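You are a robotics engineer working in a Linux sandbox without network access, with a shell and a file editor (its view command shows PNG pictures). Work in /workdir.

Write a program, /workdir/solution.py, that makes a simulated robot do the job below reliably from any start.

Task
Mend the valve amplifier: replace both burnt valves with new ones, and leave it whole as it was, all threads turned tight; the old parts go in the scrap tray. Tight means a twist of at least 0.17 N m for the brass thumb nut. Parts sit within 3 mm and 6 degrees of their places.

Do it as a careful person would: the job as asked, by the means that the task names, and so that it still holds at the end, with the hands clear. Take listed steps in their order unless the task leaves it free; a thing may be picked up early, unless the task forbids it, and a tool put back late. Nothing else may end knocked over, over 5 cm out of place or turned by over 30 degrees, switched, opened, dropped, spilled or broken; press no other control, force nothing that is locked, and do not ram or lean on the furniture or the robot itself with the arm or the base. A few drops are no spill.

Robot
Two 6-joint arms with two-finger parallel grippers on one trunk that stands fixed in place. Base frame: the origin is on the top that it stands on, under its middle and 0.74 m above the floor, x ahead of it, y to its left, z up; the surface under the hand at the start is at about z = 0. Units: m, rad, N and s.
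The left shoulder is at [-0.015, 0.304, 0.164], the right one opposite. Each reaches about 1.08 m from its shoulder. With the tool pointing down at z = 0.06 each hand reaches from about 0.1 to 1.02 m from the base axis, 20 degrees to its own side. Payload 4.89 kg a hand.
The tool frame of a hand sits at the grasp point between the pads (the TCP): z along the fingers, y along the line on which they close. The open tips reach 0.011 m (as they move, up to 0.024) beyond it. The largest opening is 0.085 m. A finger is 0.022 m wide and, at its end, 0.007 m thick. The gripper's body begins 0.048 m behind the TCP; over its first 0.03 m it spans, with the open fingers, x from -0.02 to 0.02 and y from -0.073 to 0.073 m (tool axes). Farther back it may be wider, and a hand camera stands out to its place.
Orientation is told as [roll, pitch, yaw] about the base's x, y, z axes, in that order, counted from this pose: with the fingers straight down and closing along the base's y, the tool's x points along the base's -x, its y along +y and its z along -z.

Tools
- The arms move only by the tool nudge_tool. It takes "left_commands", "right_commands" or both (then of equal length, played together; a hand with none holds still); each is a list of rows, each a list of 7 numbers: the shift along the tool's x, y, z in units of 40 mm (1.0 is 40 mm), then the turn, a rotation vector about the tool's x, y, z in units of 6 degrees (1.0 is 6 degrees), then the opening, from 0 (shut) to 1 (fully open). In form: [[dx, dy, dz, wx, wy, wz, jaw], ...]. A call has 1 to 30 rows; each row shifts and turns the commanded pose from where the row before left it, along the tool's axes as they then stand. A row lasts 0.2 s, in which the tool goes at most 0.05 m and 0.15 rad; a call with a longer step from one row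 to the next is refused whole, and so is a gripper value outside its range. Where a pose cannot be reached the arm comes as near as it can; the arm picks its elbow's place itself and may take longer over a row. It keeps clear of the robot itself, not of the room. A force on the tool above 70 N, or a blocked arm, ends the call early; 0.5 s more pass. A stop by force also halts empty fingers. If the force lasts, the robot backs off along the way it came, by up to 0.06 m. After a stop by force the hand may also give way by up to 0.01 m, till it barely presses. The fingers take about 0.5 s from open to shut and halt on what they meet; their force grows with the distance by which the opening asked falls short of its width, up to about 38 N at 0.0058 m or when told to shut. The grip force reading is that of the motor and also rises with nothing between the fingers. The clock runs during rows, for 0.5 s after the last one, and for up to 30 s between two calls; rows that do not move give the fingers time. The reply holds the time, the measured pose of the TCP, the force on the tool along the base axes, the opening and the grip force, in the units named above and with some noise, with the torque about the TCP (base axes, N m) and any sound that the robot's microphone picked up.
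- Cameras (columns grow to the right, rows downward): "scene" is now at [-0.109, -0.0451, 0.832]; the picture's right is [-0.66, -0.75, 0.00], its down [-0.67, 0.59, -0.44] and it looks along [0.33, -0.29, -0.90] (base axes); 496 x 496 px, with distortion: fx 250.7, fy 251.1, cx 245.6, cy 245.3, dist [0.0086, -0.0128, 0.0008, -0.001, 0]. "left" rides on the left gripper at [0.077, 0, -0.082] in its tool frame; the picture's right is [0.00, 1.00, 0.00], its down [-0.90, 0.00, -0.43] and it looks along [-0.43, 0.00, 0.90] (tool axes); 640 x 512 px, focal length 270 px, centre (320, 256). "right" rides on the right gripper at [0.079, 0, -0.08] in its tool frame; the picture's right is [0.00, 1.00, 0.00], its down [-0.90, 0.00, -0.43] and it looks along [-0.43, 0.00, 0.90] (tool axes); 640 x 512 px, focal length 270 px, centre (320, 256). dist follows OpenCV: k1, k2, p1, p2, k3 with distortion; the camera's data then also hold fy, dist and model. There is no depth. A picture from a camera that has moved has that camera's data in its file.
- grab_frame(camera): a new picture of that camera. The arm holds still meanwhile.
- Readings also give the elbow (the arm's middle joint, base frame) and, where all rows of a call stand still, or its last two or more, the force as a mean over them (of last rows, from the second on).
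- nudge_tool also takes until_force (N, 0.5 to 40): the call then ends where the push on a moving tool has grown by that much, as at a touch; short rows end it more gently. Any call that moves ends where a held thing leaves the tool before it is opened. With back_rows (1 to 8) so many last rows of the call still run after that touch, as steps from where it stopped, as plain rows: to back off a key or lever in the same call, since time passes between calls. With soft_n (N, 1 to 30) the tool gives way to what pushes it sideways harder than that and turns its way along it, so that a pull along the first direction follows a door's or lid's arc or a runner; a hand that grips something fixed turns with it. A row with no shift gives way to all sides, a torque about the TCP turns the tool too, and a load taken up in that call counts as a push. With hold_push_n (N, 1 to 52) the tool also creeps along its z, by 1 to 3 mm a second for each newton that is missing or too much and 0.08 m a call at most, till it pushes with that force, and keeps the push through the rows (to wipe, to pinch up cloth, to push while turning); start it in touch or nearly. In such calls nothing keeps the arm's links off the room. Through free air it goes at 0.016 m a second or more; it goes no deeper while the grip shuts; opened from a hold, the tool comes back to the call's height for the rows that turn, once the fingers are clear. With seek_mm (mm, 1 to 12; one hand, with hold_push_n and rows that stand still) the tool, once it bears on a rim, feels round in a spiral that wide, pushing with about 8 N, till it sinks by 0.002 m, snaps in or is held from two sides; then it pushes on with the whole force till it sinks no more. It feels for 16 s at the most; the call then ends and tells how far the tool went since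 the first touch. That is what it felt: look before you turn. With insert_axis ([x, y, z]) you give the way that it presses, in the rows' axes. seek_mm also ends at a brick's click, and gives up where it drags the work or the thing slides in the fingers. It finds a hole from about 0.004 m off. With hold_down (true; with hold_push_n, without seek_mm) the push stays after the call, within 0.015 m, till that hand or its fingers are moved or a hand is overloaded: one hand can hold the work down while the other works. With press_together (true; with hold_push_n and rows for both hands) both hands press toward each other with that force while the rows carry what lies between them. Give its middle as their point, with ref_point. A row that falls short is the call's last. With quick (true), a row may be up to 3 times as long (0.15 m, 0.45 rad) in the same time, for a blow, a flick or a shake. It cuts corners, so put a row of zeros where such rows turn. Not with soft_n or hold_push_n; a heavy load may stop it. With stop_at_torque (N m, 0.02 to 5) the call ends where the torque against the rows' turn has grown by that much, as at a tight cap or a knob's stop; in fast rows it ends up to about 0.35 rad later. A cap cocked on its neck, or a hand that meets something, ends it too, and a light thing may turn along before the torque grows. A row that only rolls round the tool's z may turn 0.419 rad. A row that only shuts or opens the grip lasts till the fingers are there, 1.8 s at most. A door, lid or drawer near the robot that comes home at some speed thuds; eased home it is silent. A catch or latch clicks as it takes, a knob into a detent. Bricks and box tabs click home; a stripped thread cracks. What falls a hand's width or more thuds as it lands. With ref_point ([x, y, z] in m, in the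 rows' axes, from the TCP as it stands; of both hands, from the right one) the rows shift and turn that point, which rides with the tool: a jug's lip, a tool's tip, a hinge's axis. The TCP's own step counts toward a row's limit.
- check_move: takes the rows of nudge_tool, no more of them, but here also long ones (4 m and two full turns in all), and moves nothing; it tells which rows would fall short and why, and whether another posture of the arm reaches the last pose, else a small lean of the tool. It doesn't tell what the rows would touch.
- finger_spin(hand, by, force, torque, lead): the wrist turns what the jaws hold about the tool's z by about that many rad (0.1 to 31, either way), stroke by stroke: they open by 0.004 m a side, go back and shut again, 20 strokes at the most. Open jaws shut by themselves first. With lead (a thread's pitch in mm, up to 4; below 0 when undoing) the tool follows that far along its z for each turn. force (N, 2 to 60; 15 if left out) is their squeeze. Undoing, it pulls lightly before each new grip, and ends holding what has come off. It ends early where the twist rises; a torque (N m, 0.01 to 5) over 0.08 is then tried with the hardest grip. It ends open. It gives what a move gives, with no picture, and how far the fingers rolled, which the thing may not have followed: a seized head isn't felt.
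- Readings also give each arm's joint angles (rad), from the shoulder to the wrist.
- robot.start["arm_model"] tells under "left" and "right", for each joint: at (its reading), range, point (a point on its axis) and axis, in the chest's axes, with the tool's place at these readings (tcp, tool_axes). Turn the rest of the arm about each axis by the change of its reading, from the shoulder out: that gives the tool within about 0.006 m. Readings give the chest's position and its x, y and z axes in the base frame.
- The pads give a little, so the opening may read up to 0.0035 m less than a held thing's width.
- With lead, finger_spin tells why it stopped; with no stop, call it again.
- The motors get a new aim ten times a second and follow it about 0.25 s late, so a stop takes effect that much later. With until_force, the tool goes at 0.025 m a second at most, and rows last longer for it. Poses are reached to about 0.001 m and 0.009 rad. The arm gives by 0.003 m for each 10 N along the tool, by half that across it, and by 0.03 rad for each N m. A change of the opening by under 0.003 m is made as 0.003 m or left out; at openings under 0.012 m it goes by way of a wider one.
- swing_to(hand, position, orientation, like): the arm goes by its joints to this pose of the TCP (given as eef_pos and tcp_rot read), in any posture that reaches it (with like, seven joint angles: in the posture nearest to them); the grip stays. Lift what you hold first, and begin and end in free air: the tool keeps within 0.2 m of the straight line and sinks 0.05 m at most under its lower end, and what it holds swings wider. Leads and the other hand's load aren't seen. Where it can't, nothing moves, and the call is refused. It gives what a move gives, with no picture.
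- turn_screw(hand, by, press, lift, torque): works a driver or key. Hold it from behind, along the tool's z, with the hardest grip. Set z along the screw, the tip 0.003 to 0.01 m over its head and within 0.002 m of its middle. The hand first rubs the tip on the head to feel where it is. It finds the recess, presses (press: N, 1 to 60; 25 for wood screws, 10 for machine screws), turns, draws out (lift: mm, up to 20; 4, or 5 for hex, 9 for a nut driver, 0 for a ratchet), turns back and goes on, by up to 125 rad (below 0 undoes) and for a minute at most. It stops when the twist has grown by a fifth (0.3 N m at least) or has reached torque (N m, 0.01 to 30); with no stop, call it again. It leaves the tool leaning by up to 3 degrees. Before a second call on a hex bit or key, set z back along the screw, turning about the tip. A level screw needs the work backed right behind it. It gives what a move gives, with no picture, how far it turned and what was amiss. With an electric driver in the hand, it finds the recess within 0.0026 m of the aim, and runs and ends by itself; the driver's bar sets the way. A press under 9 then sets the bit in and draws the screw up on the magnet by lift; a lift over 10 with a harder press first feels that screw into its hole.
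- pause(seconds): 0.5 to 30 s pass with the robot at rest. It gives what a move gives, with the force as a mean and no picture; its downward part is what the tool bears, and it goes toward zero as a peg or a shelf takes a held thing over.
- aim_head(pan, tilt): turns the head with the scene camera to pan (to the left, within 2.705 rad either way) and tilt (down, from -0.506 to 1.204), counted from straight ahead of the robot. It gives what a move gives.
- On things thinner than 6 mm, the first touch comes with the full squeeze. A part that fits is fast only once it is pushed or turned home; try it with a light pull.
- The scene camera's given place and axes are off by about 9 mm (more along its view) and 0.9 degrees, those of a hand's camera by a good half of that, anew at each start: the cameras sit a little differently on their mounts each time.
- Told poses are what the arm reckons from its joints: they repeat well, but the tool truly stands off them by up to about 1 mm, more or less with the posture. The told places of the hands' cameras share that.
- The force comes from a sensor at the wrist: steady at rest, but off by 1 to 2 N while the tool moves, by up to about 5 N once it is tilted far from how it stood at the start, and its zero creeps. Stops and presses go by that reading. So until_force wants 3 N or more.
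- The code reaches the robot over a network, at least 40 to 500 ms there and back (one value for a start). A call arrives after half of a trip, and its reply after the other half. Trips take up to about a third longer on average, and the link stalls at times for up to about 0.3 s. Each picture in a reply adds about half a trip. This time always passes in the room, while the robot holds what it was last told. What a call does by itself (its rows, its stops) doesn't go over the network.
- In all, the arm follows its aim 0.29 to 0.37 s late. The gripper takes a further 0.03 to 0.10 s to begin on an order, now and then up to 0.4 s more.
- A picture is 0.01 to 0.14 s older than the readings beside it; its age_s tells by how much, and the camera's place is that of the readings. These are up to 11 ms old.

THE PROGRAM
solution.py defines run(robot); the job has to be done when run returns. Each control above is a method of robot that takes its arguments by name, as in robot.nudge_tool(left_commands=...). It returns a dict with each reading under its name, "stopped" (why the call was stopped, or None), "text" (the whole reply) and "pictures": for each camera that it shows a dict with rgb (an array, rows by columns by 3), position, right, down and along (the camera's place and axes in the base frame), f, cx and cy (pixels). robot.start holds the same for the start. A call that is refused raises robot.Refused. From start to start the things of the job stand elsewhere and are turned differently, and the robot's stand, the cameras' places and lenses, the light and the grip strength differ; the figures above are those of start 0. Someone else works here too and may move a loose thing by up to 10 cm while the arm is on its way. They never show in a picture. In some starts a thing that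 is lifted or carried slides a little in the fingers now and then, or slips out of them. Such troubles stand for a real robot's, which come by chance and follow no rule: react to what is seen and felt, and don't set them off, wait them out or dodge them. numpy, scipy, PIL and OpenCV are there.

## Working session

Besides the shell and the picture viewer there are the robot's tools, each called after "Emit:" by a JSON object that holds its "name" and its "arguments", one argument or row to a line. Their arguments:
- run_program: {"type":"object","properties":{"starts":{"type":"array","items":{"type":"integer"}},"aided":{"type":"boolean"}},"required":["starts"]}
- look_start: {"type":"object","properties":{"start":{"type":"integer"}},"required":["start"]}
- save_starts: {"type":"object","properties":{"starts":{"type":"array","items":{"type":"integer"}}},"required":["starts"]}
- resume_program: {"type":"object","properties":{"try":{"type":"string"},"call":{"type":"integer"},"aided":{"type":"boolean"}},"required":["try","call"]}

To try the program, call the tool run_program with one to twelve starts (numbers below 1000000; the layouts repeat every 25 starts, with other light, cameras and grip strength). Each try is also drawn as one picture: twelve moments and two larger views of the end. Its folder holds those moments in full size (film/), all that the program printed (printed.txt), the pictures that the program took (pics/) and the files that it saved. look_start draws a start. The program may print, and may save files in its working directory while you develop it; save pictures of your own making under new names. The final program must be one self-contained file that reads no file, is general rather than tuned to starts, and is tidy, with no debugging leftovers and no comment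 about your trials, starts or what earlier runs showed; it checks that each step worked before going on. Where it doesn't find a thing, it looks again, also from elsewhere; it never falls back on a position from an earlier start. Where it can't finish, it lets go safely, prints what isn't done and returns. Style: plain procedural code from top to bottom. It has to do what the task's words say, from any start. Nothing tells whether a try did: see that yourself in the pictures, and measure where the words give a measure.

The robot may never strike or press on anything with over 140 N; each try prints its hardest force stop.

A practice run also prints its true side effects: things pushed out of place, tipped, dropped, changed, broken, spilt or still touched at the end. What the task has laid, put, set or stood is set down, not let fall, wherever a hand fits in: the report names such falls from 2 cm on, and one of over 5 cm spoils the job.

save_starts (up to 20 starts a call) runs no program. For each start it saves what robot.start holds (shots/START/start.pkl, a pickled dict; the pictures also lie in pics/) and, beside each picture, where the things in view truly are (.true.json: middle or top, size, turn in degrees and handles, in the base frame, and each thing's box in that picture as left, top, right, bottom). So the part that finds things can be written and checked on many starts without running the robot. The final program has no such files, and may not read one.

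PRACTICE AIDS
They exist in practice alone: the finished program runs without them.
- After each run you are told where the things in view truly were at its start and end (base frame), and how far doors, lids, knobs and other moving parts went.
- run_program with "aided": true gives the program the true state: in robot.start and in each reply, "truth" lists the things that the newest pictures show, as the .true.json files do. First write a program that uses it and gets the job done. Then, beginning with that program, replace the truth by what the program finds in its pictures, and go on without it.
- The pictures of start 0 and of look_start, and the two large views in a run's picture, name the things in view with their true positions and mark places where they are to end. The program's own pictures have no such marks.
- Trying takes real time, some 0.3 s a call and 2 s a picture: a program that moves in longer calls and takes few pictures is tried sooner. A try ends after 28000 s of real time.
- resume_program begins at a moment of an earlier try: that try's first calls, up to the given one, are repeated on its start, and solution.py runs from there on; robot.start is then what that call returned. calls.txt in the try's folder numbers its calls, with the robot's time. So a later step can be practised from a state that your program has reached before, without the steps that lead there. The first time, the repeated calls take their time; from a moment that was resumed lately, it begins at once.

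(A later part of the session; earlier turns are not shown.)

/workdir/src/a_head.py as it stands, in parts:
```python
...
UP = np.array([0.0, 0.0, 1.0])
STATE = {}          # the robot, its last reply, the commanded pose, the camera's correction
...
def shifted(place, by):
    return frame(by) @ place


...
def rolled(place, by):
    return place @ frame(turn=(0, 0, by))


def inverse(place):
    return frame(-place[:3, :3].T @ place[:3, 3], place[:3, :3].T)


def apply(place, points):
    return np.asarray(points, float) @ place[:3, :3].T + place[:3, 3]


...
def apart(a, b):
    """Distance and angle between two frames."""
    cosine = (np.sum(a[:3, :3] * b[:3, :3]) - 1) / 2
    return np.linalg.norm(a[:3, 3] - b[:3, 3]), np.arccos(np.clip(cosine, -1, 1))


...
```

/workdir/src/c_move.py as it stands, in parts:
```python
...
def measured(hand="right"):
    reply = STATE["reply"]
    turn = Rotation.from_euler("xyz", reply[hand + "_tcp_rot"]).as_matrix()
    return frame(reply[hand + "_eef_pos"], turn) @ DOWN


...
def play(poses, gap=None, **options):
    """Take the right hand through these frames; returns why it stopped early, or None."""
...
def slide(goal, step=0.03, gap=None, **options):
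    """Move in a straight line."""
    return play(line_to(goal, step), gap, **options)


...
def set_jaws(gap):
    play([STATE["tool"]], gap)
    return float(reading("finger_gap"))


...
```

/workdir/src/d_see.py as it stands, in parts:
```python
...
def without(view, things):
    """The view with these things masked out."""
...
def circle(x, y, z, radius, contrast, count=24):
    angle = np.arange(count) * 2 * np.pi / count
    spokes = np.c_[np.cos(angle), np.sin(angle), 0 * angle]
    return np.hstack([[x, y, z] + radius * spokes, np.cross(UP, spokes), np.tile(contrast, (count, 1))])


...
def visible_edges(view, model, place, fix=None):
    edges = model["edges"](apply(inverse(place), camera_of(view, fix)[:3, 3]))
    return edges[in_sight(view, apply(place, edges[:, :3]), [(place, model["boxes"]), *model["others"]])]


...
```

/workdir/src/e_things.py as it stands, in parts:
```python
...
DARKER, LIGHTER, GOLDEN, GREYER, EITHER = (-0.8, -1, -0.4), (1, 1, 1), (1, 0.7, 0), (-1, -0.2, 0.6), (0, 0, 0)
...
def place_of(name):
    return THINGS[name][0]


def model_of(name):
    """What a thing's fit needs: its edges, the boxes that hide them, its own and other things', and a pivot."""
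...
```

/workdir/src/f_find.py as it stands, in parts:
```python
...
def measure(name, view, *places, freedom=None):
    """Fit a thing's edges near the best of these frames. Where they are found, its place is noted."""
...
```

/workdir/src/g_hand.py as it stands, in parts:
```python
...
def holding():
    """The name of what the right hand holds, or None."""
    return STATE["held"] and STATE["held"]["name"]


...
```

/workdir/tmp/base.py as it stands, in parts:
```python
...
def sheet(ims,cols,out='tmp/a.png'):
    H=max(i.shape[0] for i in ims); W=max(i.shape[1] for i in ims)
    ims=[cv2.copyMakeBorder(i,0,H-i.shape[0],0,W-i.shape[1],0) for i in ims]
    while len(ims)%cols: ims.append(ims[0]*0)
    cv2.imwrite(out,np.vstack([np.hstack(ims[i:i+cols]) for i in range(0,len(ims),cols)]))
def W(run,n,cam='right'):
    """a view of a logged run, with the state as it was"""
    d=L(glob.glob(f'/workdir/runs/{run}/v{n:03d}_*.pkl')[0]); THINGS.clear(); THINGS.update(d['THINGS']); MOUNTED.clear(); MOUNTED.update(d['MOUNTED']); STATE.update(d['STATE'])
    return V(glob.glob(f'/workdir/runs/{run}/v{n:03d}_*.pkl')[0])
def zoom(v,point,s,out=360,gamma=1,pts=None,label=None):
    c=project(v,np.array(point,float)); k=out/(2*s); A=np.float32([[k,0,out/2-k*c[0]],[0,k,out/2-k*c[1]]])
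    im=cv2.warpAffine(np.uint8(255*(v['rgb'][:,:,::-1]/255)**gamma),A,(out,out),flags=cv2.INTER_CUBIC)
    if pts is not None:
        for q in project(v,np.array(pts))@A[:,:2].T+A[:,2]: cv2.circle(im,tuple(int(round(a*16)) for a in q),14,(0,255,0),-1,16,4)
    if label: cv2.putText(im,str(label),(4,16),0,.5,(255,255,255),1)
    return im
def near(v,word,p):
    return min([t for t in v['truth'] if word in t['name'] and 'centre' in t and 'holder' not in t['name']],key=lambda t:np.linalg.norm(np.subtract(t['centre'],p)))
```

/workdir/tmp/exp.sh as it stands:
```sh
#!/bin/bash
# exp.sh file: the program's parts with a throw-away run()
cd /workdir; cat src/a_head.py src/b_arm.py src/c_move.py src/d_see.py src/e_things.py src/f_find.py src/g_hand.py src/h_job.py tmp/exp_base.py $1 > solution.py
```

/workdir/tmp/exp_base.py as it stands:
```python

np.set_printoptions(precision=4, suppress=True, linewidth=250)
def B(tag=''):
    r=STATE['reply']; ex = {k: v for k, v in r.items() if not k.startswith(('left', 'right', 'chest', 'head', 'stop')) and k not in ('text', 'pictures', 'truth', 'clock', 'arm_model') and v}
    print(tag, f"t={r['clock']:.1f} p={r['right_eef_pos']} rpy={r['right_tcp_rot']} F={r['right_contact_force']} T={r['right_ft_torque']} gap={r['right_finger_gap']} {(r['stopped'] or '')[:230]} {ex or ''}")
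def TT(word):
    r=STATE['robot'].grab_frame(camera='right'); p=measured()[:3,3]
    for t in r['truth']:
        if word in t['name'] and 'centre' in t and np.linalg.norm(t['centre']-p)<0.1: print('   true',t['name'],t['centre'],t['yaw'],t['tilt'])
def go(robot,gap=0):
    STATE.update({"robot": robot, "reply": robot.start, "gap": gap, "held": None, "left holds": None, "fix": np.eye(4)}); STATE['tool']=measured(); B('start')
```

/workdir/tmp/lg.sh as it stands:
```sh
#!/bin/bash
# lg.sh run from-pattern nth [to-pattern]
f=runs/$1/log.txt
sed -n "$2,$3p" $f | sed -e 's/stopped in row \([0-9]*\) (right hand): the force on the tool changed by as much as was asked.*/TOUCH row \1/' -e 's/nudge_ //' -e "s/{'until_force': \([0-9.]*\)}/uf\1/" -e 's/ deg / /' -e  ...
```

```bash
cd /workdir && for s in 1 14 8; do echo start $s; tmp/lg.sh 018_start$s 1 2000 330 | grep -E "^[0-9]+ tighten_nut/(spin|seat_on/lower/slide [0-9]+ uf4)" | sed -e "s/{'hand.*0.25}//" -e 's/tighten_nut.//' | cut -c1-230; done;  tmp/lg.sh 018_start14 1 2000 330 | grep -E "undo_nut/spin" | sed -e "s/{'hand.*-1.0}//" | cut -c1-230
```

```text
start 1
458 seat_on/lower/slide 20 uf4 t=1293.6 r p=[0.1884, -0.5739, 0.1929] rpy=[-0.012, -0.007, -1.492] F=[-1.6, 0.3, -0.4] gap=0.0244 TOUCH row 12
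459 spin finger 0  t=1354.5 r p=[0.1884, -0.5735, 0.1903] rpy=[0.005, -0.004, 1.988] F=[0.2, 1.0, 0.0] gap=0.0372 {'fingers rolled': 18.5, 'strokes': 7}
460 spin finger 0  t=1415.8 r p=[0.1881, -0.5735, 0.1867] rpy=[-0.007, -0.01, 1.988] F=[-0.7, 1.1, -0.8] gap=0.0372 {'fingers rolled': 15.708, 'strokes': 6}
461 spin finger 0  t=1441.5 r p=[0.1881, -0.5739, 0.186] rpy=[-0.012, 0.003, 3.03] F=[-1.1, 0.3, -1.0] gap=0.0369 the twist at the wrist rose to the torque asked for {'fingers rolled': 2.182, 'strokes': 3}
480 seat_on/lower/slide 20 uf4 t=1477.0 r p=[0.2004, -0.7298, 0.192] rpy=[0.01, 0.002, -1.489] F=[-0.9, 1.2, -0.2] gap=0.0248 TOUCH row 11
481 spin finger 0  t=1539.4 r p=[0.2004, -0.7288, 0.1879] rpy=[-0.005, 0.007, 2.005] F=[-0.9, 0.3, -0.9] gap=0.038 {'fingers rolled': 18.5, 'strokes': 7}
482 spin finger 0  t=1601.2 r p=[0.2002, -0.7282, 0.1865] rpy=[0.005, 0.014, 2.005] F=[-0.6, 0.2, -1.4] gap=0.038 {'fingers rolled': 15.708, 'strokes': 6}
483 spin finger 0  t=1635.5 r p=[0.2005, -0.7288, 0.1859] rpy=[0.012, -0.003, -2.264] F=[-0.6, 0.6, -1.1] gap=0.0372 the twist at the wrist rose to the torque asked for {'fingers rolled': 3.718, 'strokes': 4}
start 14
324 seat_on/lower/slide 21 uf4 t=1124.2 r p=[0.3303, -0.456, 0.1978] rpy=[0.002, 0.01, -0.553] F=[0.0, -0.1, 0.8] gap=0.0248 TOUCH row 5
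330 seat_on/lower/slide 21 uf4 t=1132.3 r p=[0.3298, -0.4558, 0.198] rpy=[0.005, 0.0, -0.562] F=[0.6, -0.4, 0.7] gap=0.0248 TOUCH row 5
336 seat_on/lower/slide 21 uf4 t=1140.4 r p=[0.3324, -0.456, 0.1982] rpy=[0.009, 0.007, -0.562] F=[0.6, -0.5, 0.3] gap=0.0248 TOUCH row 5
342 seat_on/lower/slide 20 uf4 t=1148.4 r p=[0.3297, -0.4574, 0.1982] rpy=[0.005, 0.0, -0.562] F=[1.0, -0.6, 0.6] gap=0.0248 TOUCH row 5
348 seat_on/lower/slide 20 uf4 t=1156.2 r p=[0.332, -0.4568, 0.1984] rpy=[0.009, -0.012, -0.555] F=[0.5, -0.5, 0.6] gap=0.0248 TOUCH row 4
354 seat_on/lower/slide 20 uf4 t=1164.1 r p=[0.3299, -0.4544, 0.1984] rpy=[0.005, -0.021, -0.564] F=[0.8, -0.5, 0.2] gap=0.0248 TOUCH row 5
360 seat_on/lower/slide 21 uf4 t=1172.1 r p=[0.3326, -0.4565, 0.1985] rpy=[0.005, -0.019, -0.564] F=[0.8, 0.0, 0.6] gap=0.0248 TOUCH row 6
366 seat_on/lower/slide 21 uf4 t=1180.8 r p=[0.3285, -0.4555, 0.1924] rpy=[0.0, -0.028, -0.563] F=[0.4, 0.3, 0.9] gap=0.0248 TOUCH row 9
367 spin finger 0  t=1244.5 r p=[0.3277, -0.4548, 0.1891] rpy=[0.014, 0.026, 2.929] F=[0.3, -0.4, -0.3] gap=0.0376 {'fingers rolled': 18.5, 'strokes': 7}
368 spin finger 0  t=1306.0 r p=[0.328, -0.4545, 0.1858] rpy=[0.026, 0.028, 2.925] F=[0.8, -0.4, 0.0] gap=0.0376 {'fingers rolled': 15.708, 'strokes': 6}
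369 spin finger 0  t=1340.6 r p=[0.3279, -0.4547, 0.1851] rpy=[-0.018, -0.021, -0.129] F=[1.0, -0.2, 0.3] gap=0.0372 the twist at the wrist rose to the torque asked for {'fingers rolled': 3.91, 'strokes': 4}
388 seat_on/lower/slide 21 uf4 t=1376.3 r p=[0.3225, -0.6114, 0.192] rpy=[0.016, -0.007, -1.082] F=[1.2, -0.1, 0.6] gap=0.0244 TOUCH row 12
389 spin finger 0  t=1439.7 r p=[0.3222, -0.6111, 0.1884] rpy=[-0.008, 0.007, 2.595] F=[1.0, -0.4, -0.1] gap=0.0372 {'fingers rolled': 18.326, 'strokes': 7}
390 spin finger 0  t=1500.7 r p=[0.3223, -0.611, 0.1848] rpy=[0.002, 0.012, 2.597] F=[0.9, -0.3, 0.3] gap=0.036 {'fingers rolled': 15.708, 'strokes': 6}
391 spin finger 0  t=1535.2 r p=[0.3225, -0.6111, 0.1839] rpy=[0.001, -0.009, -0.471] F=[0.8, -0.2, 0.0] gap=0.0364 the twist at the wrist rose to the torque asked for {'fingers rolled': 3.979, 'strokes': 4}
start 8
401 seat_on/lower/slide 20 uf4 t=1192.4 r p=[0.1443, -0.0658, 0.1928] rpy=[-0.003, -0.021, 1.07] F=[1.1, 0.3, 1.0] gap=0.0248 TOUCH row 13
402 spin finger 0  t=1255.6 r p=[0.1444, -0.0654, 0.1884] rpy=[0.019, 0.014, -1.721] F=[0.1, -0.1, 0.4] gap=0.0381 {'fingers rolled': 18.5, 'strokes': 7}
403 spin finger 0  t=1316.8 r p=[0.1447, -0.0645, 0.1847] rpy=[0.014, 0.012, -1.718] F=[0.0, 0.5, -0.5] gap=0.0375 {'fingers rolled': 15.708, 'strokes': 6}
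404 spin finger 0  t=1359.2 r p=[0.1438, -0.0657, 0.1831] rpy=[-0.009, -0.002, 1.433] F=[1.1, -0.1, 0.0] gap=0.0375 the twist at the wrist rose to the torque asked for {'fingers rolled': 3.979, 'strokes': 5}
423 seat_on/lower/slide 20 uf4 t=1388.8 r p=[0.2249, -0.1984, 0.1977] rpy=[0.007, -0.019, 0.548] F=[0.7, -0.5, 1.2] gap=0.0248 TOUCH row 7
424 spin finger 0  t=1452.7 r p=[0.2242, -0.1992, 0.1949] rpy=[0.014, 0.019, -2.25] F=[0.7, 0.0, 0.2] gap=0.0375 {'fingers rolled': 18.5, 'strokes': 7}
425 spin finger 0  t=1513.9 r p=[0.2248, -0.1984, 0.1932] rpy=[0.022, 0.024, -2.255] F=[0.7, -0.2, 0.5] gap=0.0372 {'fingers rolled': 15.708, 'strokes': 6}
426 spin finger 0  t=1558.2 r p=[0.2242, -0.1996, 0.1922] rpy=[0.009, -0.035, 0.176] F=[-0.1, 0.1, -0.3] gap=0.0372 the twist at the wrist rose to the torque asked for {'fingers rolled': 6.685, 'strokes': 5}
52 undo_nut/spin finger 0  t=187.3 r p=[0.3285, -0.4552, 0.1899] rpy=[-0.007, -0.009, 2.047] F=[0.2, 0.0, -0.3] gap=0.0376 {'fingers rolled': -15.184, 'strokes': 6}
53 undo_nut/spin finger 0  t=249.6 r p=[0.3286, -0.4555, 0.1917] rpy=[-0.002, -0.011, 2.063] F=[0.2, 0.1, -0.6] gap=0.0376 {'fingers rolled': -12.566, 'strokes': 5}
54 undo_nut/spin finger 0  t=307.7 r p=[0.3289, -0.4552, 0.1975] rpy=[0.009, -0.015, 2.06] F=[0.6, -0.1, -0.9] gap=0.0248 it has come off its thread and is still held {'fingers rolled': -12.566, 'strokes': 5}
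69 undo_nut/spin finger 0  t=406.4 r p=[0.323, -0.6117, 0.1896] rpy=[-0.003, 0.0, 1.529] F=[0.5, -0.2, -0.4] gap=0.0376 {'fingers rolled': -15.184, 'strokes': 6}
70 undo_nut/spin finger 0  t=480.2 r p=[0.3229, -0.6114, 0.1929] rpy=[0.004, -0.007, 1.529] F=[0.6, 0.0, 0.0] gap=0.0376 {'fingers rolled': -15.708, 'strokes': 6}
71 undo_nut/spin finger 0  t=525.7 r p=[0.3226, -0.6115, 0.1987] rpy=[0.003, -0.003, 1.527] F=[0.4, -0.2, -0.7] gap=0.0248 it has come off its thread and is still held {'fingers rolled': -9.425, 'strokes': 4}
```

```bash
cd /workdir && cat > tmp/e3.py <<'EOF'
def run(robot):
    go(robot); TT('valve'); top=shifted(STATE['tool'],0.0*UP)
    for dx,dy,dyaw in ((0,0,0),(0,0,0.3),(0,0,0.14),(0,0,-0.06),(0.003,0.003,-0.14),(-0.003,0.001,-0.2),(0.0,0.0,-0.28)):
        slide(shifted(rolled(top,dyaw),(dx,dy,0)),0.004); B(f'hover {dx} {dy} {dyaw}'); TT('valve')
        slide(shifted(STATE['tool'],-0.012*UP),0.001,until_force=3); B('touch')
        play([STATE['tool']]*2,hold_push_n=22,seek_mm=4); B('seek')
        slide(shifted(measured(),UP*(top[2,3]-measured()[2,3])),0.003); B('up')
EOF
tmp/exp.sh tmp/e3.py
```

```text
(no output)
```

Emit:
{"name": "resume_program", "arguments": {
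  "try": "018_start14",
  "call": 191,
  "aided": true
}}

```text
start 14: the program ran to its end; ended at 959 s after 36 calls; force stops 0; side effects: amp valve is still touched; picture: runs/021_start14/film.png
truly, at the start (base frame, m): valve amplifier middle [0.354, -0.534, 0.086], turned -92.0 degrees; valve cage middle [0.326, -0.533, 0.117], turned -92.0 degrees; valve middle [0.151, -0.759, 0.015], turned -75.0 degrees; valve middle [0.328, -0.795, 0.015], turned -66.0 degrees; brass thumb nut middle [0.329, -0.456, 0.165], turned -92.0 degrees; brass thumb nut middle [0.323, -0.611, 0.165], turned -92.0 degrees; burnt valve middle [0.325, -0.577, 0.099], turned -92.0 degrees; scrap tray top [0.298, -0.283, 0.004], turned -90.0 degrees; blue mini plug middle [0.321, -0.925, 0.006], turned 90.0 degrees; white mini plug middle [0.321, -0.885, 0.006], turned 90.0 degrees; blue mini plug middle [0.321, -0.965, 0.006], turned 90.0 degrees; white mini plug middle [0.321, -0.845, 0.006], turned 90.0 degrees; green mini plug middle [0.321, -1.005, 0.006], turned 90.0 degrees; green mini plug middle [0.321, -1.045, 0.006], turned 90.0 degrees; valve holder middle [0.267, -0.724, 0.011], turned -92.0 degrees; empty gold reel middle [0.468, -0.002, 0.013], turned -90.0 degrees
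truly, at the end (base frame, m): valve amplifier middle [0.354, -0.534, 0.086], turned -92.0 degrees; valve retainer bar middle [0.06, -0.674, 0.006], turned 15.0 degrees; valve cage middle [0.22, -0.153, 0.062], turned 180.0 degrees; valve middle [0.327, -0.486, 0.11], turned 88.0 degrees; valve middle [0.326, -0.533, 0.099], turned -92.0 degrees; valve middle [0.328, -0.795, 0.015], turned -66.0 degrees; brass thumb nut middle [0.421, -0.364, 0.007], turned -120.0 degrees; brass thumb nut middle [0.421, -0.293, 0.007], turned -42.0 degrees; scrap tray top [0.298, -0.284, 0.004], turned -90.0 degrees; scrap tray middle [0.298, -0.284, 0.016], turned -90.0 degrees; amplifier leaflet middle [0.585, -0.475, 0.233], turned -90.0 degrees; valve holder middle [0.267, -0.724, 0.011], turned -92.0 degrees; capstan sleeve middle [0.301, 0.05, 0.009], turned -90.0 degrees; pinch roller middle [0.301, -0.015, 0.009], turned -90.0 degrees; roller cap middle [0.246, 0.05, 0.006], turned -90.0 degrees; guide roller middle [0.361, 0.05, 0.009], turned -90.0 degrees
0.028 stopped in row 10 (right hand): the force on the tool changed by as much as was asked; the commanded pose now lies on the row's line, as far along as the tool got 
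seek t=912.8 p=[0.3272, -0.4838, 0.1338] rpy=[-0.009, -0.018, -1.478] F=[1.0, -1.0, 0.2] T=[0.07, 0.13, 0.03] gap=0.028 stopped in row 2 (right hand): it sank and bears again, or is held from two sides; the commanded pose is now the measured one {'the right tool went since the first touch': [-0.0033, 0.0001, -0.0057]}
up t=914.9 p=[0.3273, -0.4836, 0.1461] rpy=[-0.007, -0.019, -1.478] F=[1.3, 0.1, -0.2] T=[0.01, 0.17, -0.01] gap=0.028  
hover -0.003 0.001 -0.2 t=916.2 p=[0.3241, -0.4851, 0.1452] rpy=[0.004, -0.024, -1.405] F=[1.1, -0.2, -0.3] T=[0.05, 0.15, 0.0] gap=0.028  
   true valve amplifier [0.354, -0.534, 0.086] -92.0 0
   true valve [0.325, -0.487, 0.117] 92.0 6
   true valve [0.326, -0.533, 0.099] -92.0 0
touch t=919.7 p=[0.3247, -0.4858, 0.1395] rpy=[0.004, -0.024, -1.403] F=[1.1, -0.2, 0.5] T=[0.03, 0.15, 0.01] gap=0.028 stopped in row 10 (right hand): the force on the tool changed by as much as was asked; the commanded pose now lies on the row's line, as far along as the tool got 
seek t=932.1 p=[0.3233, -0.4856, 0.1333] rpy=[0.054, -0.005, -1.448] F=[1.5, -1.0, 1.2] T=[0.11, 0.21, -0.06] gap=0.028 stopped in row 2 (right hand): it sank and bears again, or is held from two sides; the commanded pose is now the measured one {'the right tool went since the first touch': [-0.0015, 0.0002, -0.006]}
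up t=934.2 p=[0.3231, -0.4856, 0.1457] rpy=[0.056, -0.008, -1.447] F=[1.0, -0.4, 0.1] T=[0.07, 0.15, 0.0] gap=0.028  
hover 0.0 0.0 -0.28 t=935.6 p=[0.3269, -0.4869, 0.1454] rpy=[-0.002, -0.03, -1.326] F=[0.7, -0.3, 0.2] T=[0.06, 0.1, -0.01] gap=0.028  
   true valve amplifier [0.354, -0.534, 0.086] -92.0 0
   true valve [0.327, -0.489, 0.117] 95.0 6
   true valve [0.326, -0.533, 0.099] -92.0 0
touch t=939.3 p=[0.3271, -0.4872, 0.1392] rpy=[-0.002, -0.03, -1.328] F=[0.9, -0.3, 0.6] T=[0.06, 0.13, 0.01] gap=0.028 stopped in row 11 (right hand): the force on the tool changed by as much as was asked; the commanded pose now lies on the row's line, as far along as the tool got 
seek t=957.1 p=[0.327, -0.4853, 0.1326] rpy=[-0.009, -0.012, -1.395] F=[0.6, 2.2, 23.6] T=[0.24, 0.15, -0.15] gap=0.0276  {'the right tool went since the first touch': [-0.0002, 0.0019, -0.0065]}
up t=959.2 p=[0.3272, -0.4848, 0.1373] rpy=[-0.01, -0.012, -1.388] F=[3.6, -1.7, -0.1] T=[-0.07, -0.08, -0.04] gap=0.0276
```

```bash
cd /workdir && sed -e 's/stopped in row \([0-9]*\) (right hand): the force on the tool changed by as much as was asked.*/TOUCH row \1/' -e 's/stopped in row 2 (right hand)://' -e 's/; the commanded pose is now the measured one//' -e 's/the right tool went since the first touch/went/' runs/021_start14/printed.txt | grep -v "0.099\]" | cut -c1-300
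```

```text
start t=821.9 p=[0.3271, -0.4867, 0.1458] rpy=[0.005, -0.024, -1.608] F=[0.6, -0.4, 0.2] T=[0.09, 0.09, -0.01] gap=0.028  
   true valve amplifier [0.354, -0.534, 0.086] -92.0 0
   true valve [0.327, -0.488, 0.118] 81.0 2
hover 0 0 0 t=823.8 p=[0.3273, -0.4868, 0.146] rpy=[0.005, -0.024, -1.608] F=[0.6, -0.7, 0.2] T=[0.13, 0.09, -0.02] gap=0.028  
   true valve amplifier [0.354, -0.534, 0.086] -92.0 0
   true valve [0.328, -0.488, 0.118] 81.0 2
touch t=827.8 p=[0.3267, -0.4873, 0.1389] rpy=[0.005, -0.024, -1.606] F=[0.5, -0.1, 0.4] T=[0.04, 0.09, -0.01] gap=0.028 TOUCH row 12
seek t=836.5 p=[0.3224, -0.4887, 0.1378] rpy=[0.059, -0.01, -1.526] F=[-0.9, -0.6, 3.2] T=[0.14, 0.3, 0.03] gap=0.028  it sank and bears again, or is held from two sides {'went': [-0.0043, -0.0016, -0.001]}
up t=838.1 p=[0.3221, -0.4882, 0.1456] rpy=[0.061, -0.009, -1.527] F=[0.7, -0.5, -0.5] T=[0.1, 0.1, 0.0] gap=0.028  
hover 0 0 0.3 t=839.9 p=[0.3274, -0.4861, 0.145] rpy=[0.012, -0.022, -1.915] F=[0.3, -0.4, 0.2] T=[0.07, 0.05, 0.01] gap=0.028  
   true valve amplifier [0.354, -0.534, 0.086] -92.0 0
   true valve [0.328, -0.487, 0.117] 64.0 2
touch t=843.4 p=[0.3277, -0.4866, 0.1395] rpy=[0.014, -0.023, -1.913] F=[0.9, -0.5, 0.9] T=[0.1, 0.12, -0.01] gap=0.028 TOUCH row 9
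seek t=861.0 p=[0.328, -0.487, 0.1395] rpy=[0.003, -0.016, -1.927] F=[-0.9, 2.4, 9.6] T=[0.29, 0.23, 0.0] gap=0.028  {'went': [0.0002, -0.0003, 0.0]}
up t=862.7 p=[0.3282, -0.4873, 0.1429] rpy=[0.012, -0.024, -1.91] F=[0.9, -0.1, 0.0] T=[0.02, 0.13, -0.01] gap=0.028  
hover 0 0 0.14 t=864.1 p=[0.3272, -0.4862, 0.1445] rpy=[0.012, -0.024, -1.738] F=[0.5, -0.3, 0.2] T=[0.07, 0.07, 0.0] gap=0.028  
   true valve amplifier [0.354, -0.534, 0.086] -92.0 0
   true valve [0.328, -0.488, 0.116] 73.0 7
touch t=867.4 p=[0.3276, -0.4864, 0.1397] rpy=[0.012, -0.024, -1.74] F=[0.6, -0.2, 0.5] T=[0.02, 0.07, 0.01] gap=0.028 TOUCH row 8
seek t=885.0 p=[0.3287, -0.4875, 0.1396] rpy=[0.009, -0.028, -1.71] F=[1.1, -0.6, 9.4] T=[0.05, 0.17, 0.0] gap=0.028  {'went': [0.0009, -0.001, 0.0]}
up t=886.6 p=[0.3276, -0.4879, 0.143] rpy=[0.016, -0.021, -1.719] F=[0.9, -0.3, 0.1] T=[0.06, 0.13, -0.02] gap=0.028  
hover 0 0 -0.06 t=888.1 p=[0.3268, -0.4865, 0.1444] rpy=[0.004, -0.019, -1.548] F=[1.0, -0.3, -0.3] T=[0.05, 0.12, 0.0] gap=0.028  
   true valve amplifier [0.354, -0.534, 0.086] -92.0 0
   true valve [0.327, -0.488, 0.116] 84.0 7
touch t=891.5 p=[0.3272, -0.4871, 0.1393] rpy=[0.004, -0.019, -1.548] F=[0.8, -0.3, 0.5] T=[0.03, 0.09, 0.0] gap=0.028 TOUCH row 9
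seek t=900.4 p=[0.3268, -0.4856, 0.1332] rpy=[0.003, 0.009, -1.478] F=[0.5, -0.7, 1.0] T=[0.09, 0.15, 0.06] gap=0.028  it sank and bears again, or is held from two sides {'went': [-0.0004, 0.0014, -0.0062]}
up t=902.4 p=[0.3266, -0.4853, 0.1453] rpy=[0.003, 0.009, -1.48] F=[0.9, -0.5, 0.1] T=[0.1, 0.12, 0.01] gap=0.028  
hover 0.003 0.003 -0.14 t=903.6 p=[0.3303, -0.4836, 0.1459] rpy=[-0.002, -0.023, -1.471] F=[0.9, -0.4, 0.3] T=[0.06, 0.13, -0.01] gap=0.028  
   true valve amplifier [0.354, -0.534, 0.086] -92.0 0
   true valve [0.331, -0.486, 0.118] 88.0 6
touch t=907.3 p=[0.3304, -0.484, 0.1395] rpy=[-0.002, -0.023, -1.471] F=[1.1, -0.2, 0.5] T=[0.03, 0.13, 0.02] gap=0.028 TOUCH row 10
seek t=912.8 p=[0.3272, -0.4838, 0.1338] rpy=[-0.009, -0.018, -1.478] F=[1.0, -1.0, 0.2] T=[0.07, 0.13, 0.03] gap=0.028  it sank and bears again, or is held from two sides {'went': [-0.0033, 0.0001, -0.0057]}
up t=914.9 p=[0.3273, -0.4836, 0.1461] rpy=[-0.007, -0.019, -1.478] F=[1.3, 0.1, -0.2] T=[0.01, 0.17, -0.01] gap=0.028  
hover -0.003 0.001 -0.2 t=916.2 p=[0.3241, -0.4851, 0.1452] rpy=[0.004, -0.024, -1.405] F=[1.1, -0.2, -0.3] T=[0.05, 0.15, 0.0] gap=0.028  
   true valve amplifier [0.354, -0.534, 0.086] -92.0 0
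   true valve [0.325, -0.487, 0.117] 92.0 6
touch t=919.7 p=[0.3247, -0.4858, 0.1395] rpy=[0.004, -0.024, -1.403] F=[1.1, -0.2, 0.5] T=[0.03, 0.15, 0.01] gap=0.028 TOUCH row 10
seek t=932.1 p=[0.3233, -0.4856, 0.1333] rpy=[0.054, -0.005, -1.448] F=[1.5, -1.0, 1.2] T=[0.11, 0.21, -0.06] gap=0.028  it sank and bears again, or is held from two sides {'went': [-0.0015, 0.0002, -0.006]}
up t=934.2 p=[0.3231, -0.4856, 0.1457] rpy=[0.056, -0.008, -1.447] F=[1.0, -0.4, 0.1] T=[0.07, 0.15, 0.0] gap=0.028  
hover 0.0 0.0 -0.28 t=935.6 p=[0.3269, -0.4869, 0.1454] rpy=[-0.002, -0.03, -1.326] F=[0.7, -0.3, 0.2] T=[0.06, 0.1, -0.01] gap=0.028  
   true valve amplifier [0.354, -0.534, 0.086] -92.0 0
   true valve [0.327, -0.489, 0.117] 95.0 6
touch t=939.3 p=[0.3271, -0.4872, 0.1392] rpy=[-0.002, -0.03, -1.328] F=[0.9, -0.3, 0.6] T=[0.06, 0.13, 0.01] gap=0.028 TOUCH row 11
seek t=957.1 p=[0.327, -0.4853, 0.1326] rpy=[-0.009, -0.012, -1.395] F=[0.6, 2.2, 23.6] T=[0.24, 0.15, -0.15] gap=0.0276  {'went': [-0.0002, 0.0019, -0.0065]}
up t=959.2 p=[0.3272, -0.4848, 0.1373] rpy=[-0.01, -0.012, -1.388] F=[3.6, -1.7, -0.1] T=[-0.07, -0.08, -0.04] gap=0.0276  
```

```bash
cd /workdir && tmp/lg.sh 018_start1 415 425 200; cat > tmp/e4.py <<'EOF'
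def run(robot):
    go(robot); TT('valve')
    slide(shifted(STATE['tool'],(0,-0.1,0))); B(); TT('valve')
EOF
tmp/exp.sh tmp/e4.py
```

```text
299 plug_in/line_up/carry/travel 7 t=989.4 r p=[0.1973, -0.6944, 0.2177] rpy=[-0.005, 0.004, -1.494] F=[-0.9, 0.7, -1.8] gap=0.0281 
301 plug_in/line_up/look PICTURE v050
 fit plug_in/line_up/locate/measure share 0.96 n 161 [ 0.6 -0.1 0. ] [0. 0. 0.2] at [ 0.195 -0.6515 0. ] -85.3
 fit plug_in/line_up/measure_held share 0.98 n 51 [ 2. 1.4 -1.9] [ 0.6 -0.3 -0. ] at [ 0.1984 -0.6962 0.1456] -85.5
302 plug_in/line_up/slide 1 uf6 t=992.7 r p=[0.198, -0.6937, 0.2225] rpy=[-0.012, 0.009, -1.492] F=[-1.0, 0.1, -0.8] gap=0.0281 
 fit plug_in/line_up/measure_held share 0.96 n 51 [ 1.1 -0.1 -4.5] [ 0. -0.4 -0. ] at [ 0.1983 -0.6961 0.1458] -85.5
303 plug_in/line_up/slide 14 uf6 t=996.5 r p=[0.1985, -0.6931, 0.1569] rpy=[-0.012, 0.01, -1.484] F=[-0.6, -0.2, -1.4] gap=0.0281 
305 plug_in/line_up/look PICTURE v051
 fit plug_in/line_up/measure share 0.93 n 152 [0.2 0.1 0. ] [0. 0. 0.] at [ 0.1951 -0.6516 0. ] -85.3
```

Emit:
{"name": "resume_program", "arguments": {
  "try": "018_start14",
  "call": 181,
  "aided": true
}}

```text
start 14: the program ran to its end; ended at 803 s after 3 calls; force stops 0; side effects: amp valve is still touched; picture: runs/022_start14/film.png
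truly, at the start (base frame, m): valve amplifier middle [0.354, -0.534, 0.086], turned -92.0 degrees; valve cage middle [0.326, -0.533, 0.117], turned -92.0 degrees; valve middle [0.151, -0.759, 0.015], turned -75.0 degrees; valve middle [0.328, -0.795, 0.015], turned -66.0 degrees; brass thumb nut middle [0.329, -0.456, 0.165], turned -92.0 degrees; brass thumb nut middle [0.323, -0.611, 0.165], turned -92.0 degrees; burnt valve middle [0.325, -0.577, 0.099], turned -92.0 degrees; scrap tray top [0.298, -0.283, 0.004], turned -90.0 degrees; blue mini plug middle [0.321, -0.925, 0.006], turned 90.0 degrees; white mini plug middle [0.321, -0.885, 0.006], turned 90.0 degrees; blue mini plug middle [0.321, -0.965, 0.006], turned 90.0 degrees; white mini plug middle [0.321, -0.845, 0.006], turned 90.0 degrees; green mini plug middle [0.321, -1.005, 0.006], turned 90.0 degrees; green mini plug middle [0.321, -1.045, 0.006], turned 90.0 degrees; valve holder middle [0.267, -0.724, 0.011], turned -92.0 degrees; empty gold reel middle [0.468, -0.002, 0.013], turned -90.0 degrees
truly, at the end (base frame, m): valve amplifier middle [0.354, -0.534, 0.086], turned -92.0 degrees; valve retainer bar middle [0.06, -0.674, 0.006], turned 15.0 degrees; valve cage middle [0.22, -0.153, 0.062], turned 180.0 degrees; valve middle [0.336, -0.139, 0.383], turned -43.0 degrees; valve middle [0.326, -0.533, 0.099], turned -92.0 degrees; valve middle [0.328, -0.795, 0.015], turned -66.0 degrees; brass thumb nut middle [0.421, -0.364, 0.007], turned -120.0 degrees; brass thumb nut middle [0.421, -0.293, 0.007], turned -42.0 degrees; burnt valve middle [0.341, -0.294, 0.019], turned 169.0 degrees; burnt valve middle [0.26, -0.277, 0.019], turned 58.0 degrees; scrap tray top [0.298, -0.284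, 0.004], turned -90.0 degrees; capstan sleeve middle [0.301, 0.05, 0.009], turned -90.0 degrees; pinch roller middle [0.301, -0.015, 0.009], turned -90.0 degrees; roller cap middle [0.246, 0.05, 0.006], turned -90.0 degrees; guide roller middle [0.361, 0.05, 0.009], turned -90.0 degrees; roller cap middle [0.246, -0.01, 0.006], turned -90.0 degrees
start t=799.7 p=[0.3352, -0.039, 0.411] rpy=[-0.005, 0.002, 2.405] F=[0.6, -0.3, -0.2] T=[0.08, 0.09, 0.0] gap=0.0284  
   true valve [0.335, -0.039, 0.382] -43.0 0
 t=802.2 p=[0.3356, -0.1393, 0.4116] rpy=[-0.007, 0.002, 2.407] F=[0.5, -0.3, -0.2] T=[0.07, 0.08, -0.01] gap=0.0284  
   true valve [0.336, -0.139, 0.383] -43.0 0
```

```bash
cd /workdir && grep -E "^(189|190|191|192) " runs/018_start9/log.txt | cut -c1-200; cat > tmp/e5.py <<'EOF'
def run(robot):
    go(robot,0.04); top=shifted(STATE['tool'],0*UP)
    for deg in np.arange(0,26,2.5):
        slide(rolled(top,np.radians(deg)),gap=0.036); set_jaws(0); play([STATE['tool']]*3); r=STATE['reply']
        print(deg, r['right_finger_gap'], r['right_grip_force'], r['right_ft_torque'], r['right_tcp_rot'][2]); set_jaws(0.036)
EOF
tmp/exp.sh tmp/e5.py
```

```text
189 plug_in/slide nudge_ 20 {'until_force': 25} t=817.5 r p=[0.2063, -0.1599, 0.1278] rpy=[-0.01, -0.002, 1.304] F=[-0.9, -1.3, 1.1] gap=0.0285 stopped in row 20 (right hand): the force on the tool ch
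190 plug_in/slide nudge_ 1  t=818.4 r p=[0.2058, -0.1604, 0.1279] rpy=[-0.017, -0.011, 1.304] F=[-0.2, 1.4, 0.9] gap=0.0285  
191 plug_in/mount/release/set_jaws nudge_ 1  t=819.5 r p=[0.206, -0.1604, 0.1278] rpy=[-0.017, -0.011, 1.304] F=[-0.1, -1.1, 0.6] gap=0.0448  
192 plug_in/mount/release/slide nudge_ 6  t=821.3 r p=[0.2053, -0.1607, 0.1935] rpy=[-0.017, -0.011, 1.304] F=[-0.8, -1.6, -0.8] gap=0.0448  
```

Emit:
{"name": "resume_program", "arguments": {
  "try": "018_start9",
  "call": 191,
  "aided": true
}}

```text
start 9: the program ran to its end; ended at 867 s after 44 calls; force stops 0; side effects: none; picture: runs/023_start9/film.png
truly, at the start (base frame, m): valve amplifier middle [0.222, -0.21, 0.086], turned -105.0 degrees; valve cage middle [0.195, -0.203, 0.117], turned -105.0 degrees; valve middle [0.42, -0.343, 0.015], turned 77.0 degrees; valve middle [0.423, -0.285, 0.015], turned 58.0 degrees; brass thumb nut middle [0.216, -0.127, 0.165], turned -105.0 degrees; brass thumb nut middle [0.174, -0.278, 0.165], turned -105.0 degrees; burnt valve middle [0.207, -0.16, 0.099], turned -105.0 degrees; scrap tray top [0.393, 0.058, 0.004], turned -115.0 degrees; amplifier leaflet middle [0.585, -0.175, 0.233], turned -90.0 degrees; valve holder middle [0.296, -0.43, 0.011], turned -90.0 degrees; scrap tray middle [0.393, 0.058, 0.016], turned -115.0 degrees; white mini plug middle [0.321, -0.545, 0.006], turned 90.0 degrees
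truly, at the end (base frame, m): valve amplifier middle [0.222, -0.21, 0.086], turned -105.0 degrees; valve retainer bar middle [0.33, -0.052, 0.006], turned -15.0 degrees; valve cage middle [0.109, -0.082, 0.062], turned 75.0 degrees; valve middle [0.42, -0.343, 0.015], turned 77.0 degrees; valve middle [0.195, -0.203, 0.099], turned -105.0 degrees; valve middle [0.207, -0.16, 0.099], turned -105.0 degrees; brass thumb nut middle [0.39, -0.133, 0.007], turned -17.0 degrees; brass thumb nut middle [0.229, 0.028, 0.007], turned 30.0 degrees; burnt valve middle [0.363, 0.068, 0.019], turned -6.0 degrees; burnt valve middle [0.411, 0.036, 0.019], turned -180.0 degrees; scrap tray top [0.393, 0.058, 0.004], turned -114.0 degrees; valve holder middle [0.296, -0.43, 0.011], turned -90.0 degrees; scrap tray middle [0.393, 0.058, 0.016], turned -114.0 degrees; amplifier leaflet middle [0.585, -0.175, 0.233], turned -90.0 degrees; tape machine knob middle [0.301, 0.215, 0.009], turned -90.0 degrees; reel platter middle [0.361, 0.215, 0.006], turned -90.0 degrees
start t=819.5 p=[0.206, -0.1605, 0.1278] rpy=[-0.018, -0.01, 1.304] F=[-0.1, -1.1, 0.6] T=[0.14, 0.01, 0.02] gap=0.0448  
0.0 0.0285 43.6 [0.11, 0.07, 0.06] 1.306
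2.5 0.0285 43.9 [0.13, 0.08, 0.04] 1.262
5.0 0.0285 43.8 [0.19, 0.12, 0.01] 1.213
7.5 0.0281 43.6 [0.13, -0.02, 0.0] 1.176
10.0 0.0281 43.9 [0.15, 0.04, 0.03] 1.129
12.5 0.0277 43.8 [0.24, 0.06, 0.03] 1.086
15.0 0.0274 43.9 [0.25, 0.06, -0.02] 1.037
17.5 0.0277 43.7 [0.17, 0.07, 0.0] 0.998
20.0 0.0277 43.6 [0.21, 0.1, 0.03] 0.957
22.5 0.0277 43.8 [0.15, -0.16, 0.03] 0.915
25.0 0.0281 43.9 [0.06, 0.02, 0.05] 0.866
```

```bash
cd /workdir && cat > tmp/t31.py <<'EOF'
exec(open('/workdir/tmp/base.py').read())
ims=[]
for run,n in [('018_start1',32),('018_start15',41),('018_start6',40),('018_start14',33),('018_start9',38),('018_start8',56)]:
    v=W(run,n); est=measured()@STATE['held']['grip']; m=model_of(holding())
    t=near(v,'valve',apply(est,(0,0,.041))); est=shifted(est,t['centre']-apply(est,(0,0,.041)))
    e=visible_edges(v,m,est)
    extra=np.vstack([circle(0,0,z,r,EITHER,48) for z,r in ((0.031,0.016),(0.062,0.0142))])[:,:3]
    extra=extra[apply(inverse(measured())@est,extra)[:,0]>0.008]
    v['rgb']=v['rgb']*(0.7+0.3*v['open'][...,None])
    ims.append(zoom(v,apply(est,(0,0,.056)),100,540,0.6,apply(est,np.vstack([e[:,:3],extra])),f'{run} {n}'))
sheet(ims,3)
EOF
python3 tmp/t31.py
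```

```text
(no output)
```

View /workdir/tmp/a.png

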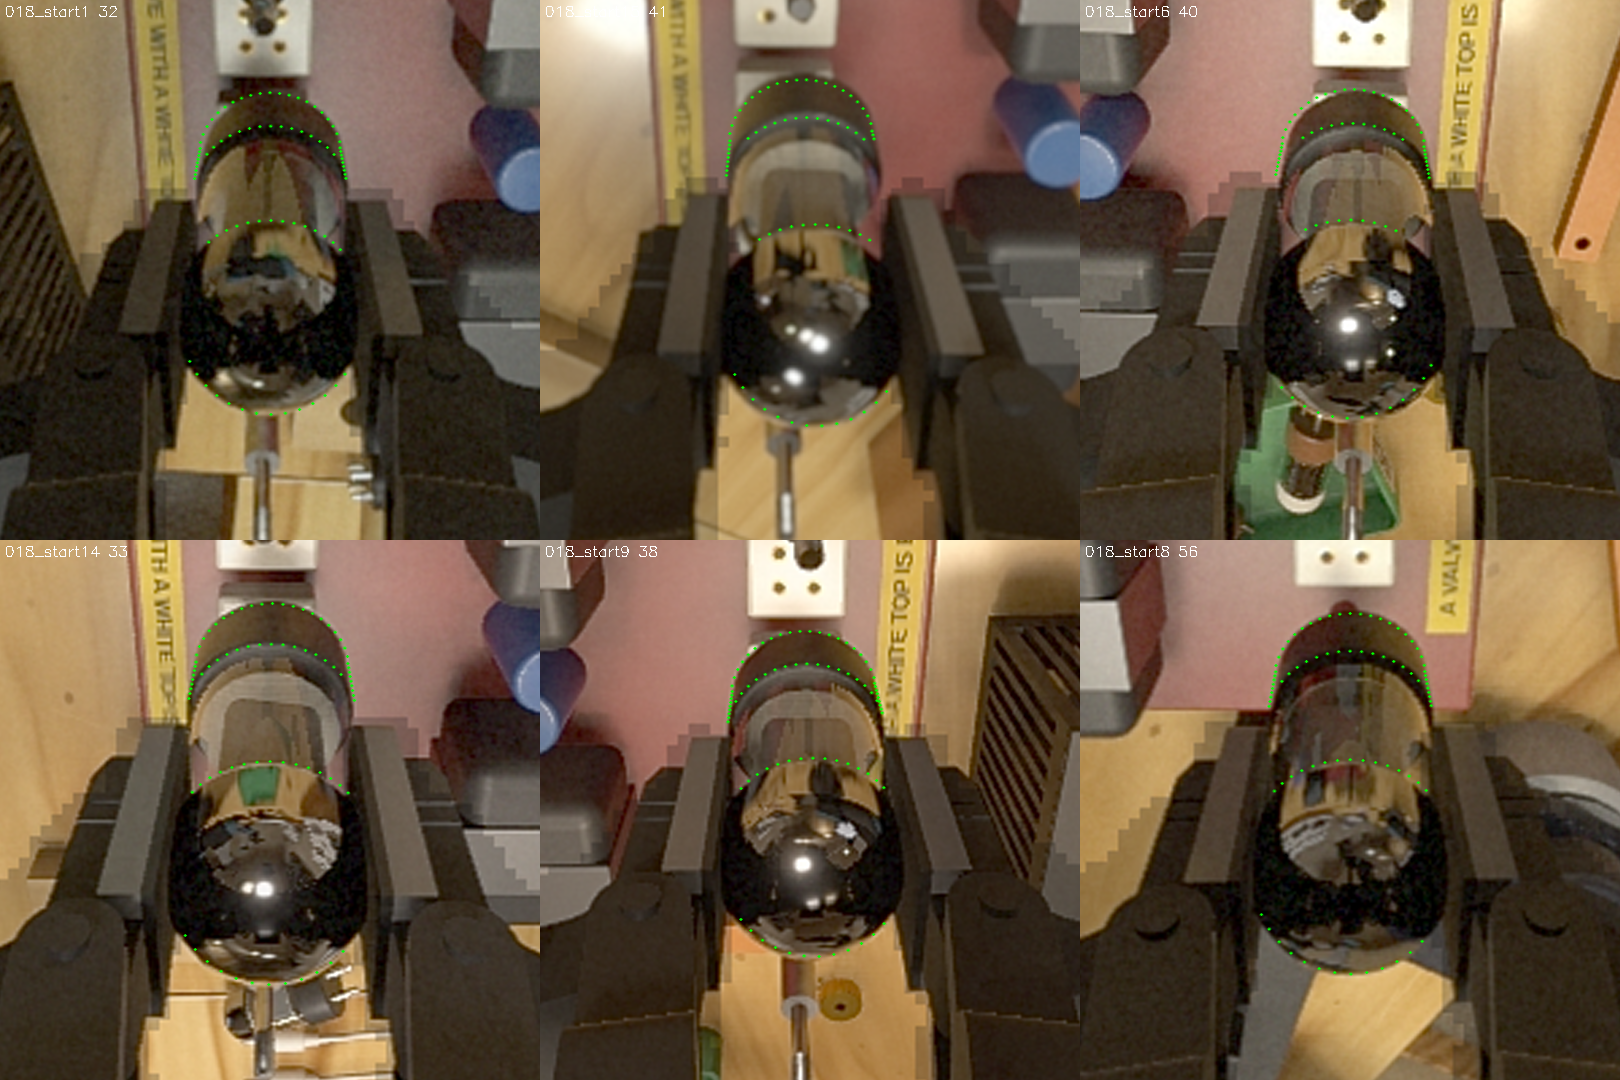

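```bash
cd /workdir && cat > tmp/t31.py <<'EOF'
exec(open('/workdir/tmp/base.py').read())
ims=[]
for run,n,name in [('018_start9',51,'nut 0'),('018_start3',33,'spare 1'),('018_start3',34,'spare 1'),('018_start15',44,'spare 1'),('018_start15',43,'spare 1'),('018_start15',45,'spare 1')]:
    v=W(run,n); est=place_of(name); m=model_of(name)
    e=visible_edges(v,m,est); print(run,n,len(e),measure(name,v,est), apart(est,place_of(name)))
    v=without(v,m['others']); v['rgb']=v['rgb']*(0.6+0.4*v['open'][...,None])
    ims.append(zoom(v,apply(est,(0,0,.04 if 'sp' in name else 0)),120,480,0.7,apply(est,e[:,:3]) if len(e) else None,f'{run} {n}'))
sheet(ims,3)
EOF
python3 tmp/t31.py
```

```text
018_start9 51 12 False (np.float64(0.0), np.float64(0.0))
018_start3 33 16 True (np.float64(0.006959321678936081), np.float64(0.005368112244011554))
018_start3 34 47 True (np.float64(0.00108415050697362), np.float64(0.004990275894706388))
018_start15 44 84 True (np.float64(0.0005499196609685653), np.float64(0.017233701980815166))
018_start15 43 84 True (np.float64(0.016912223191132402), np.float64(0.23992498865692463))
018_start15 45 84 True (np.float64(0.00019561869128561986), np.float64(0.011820574315924133))
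```

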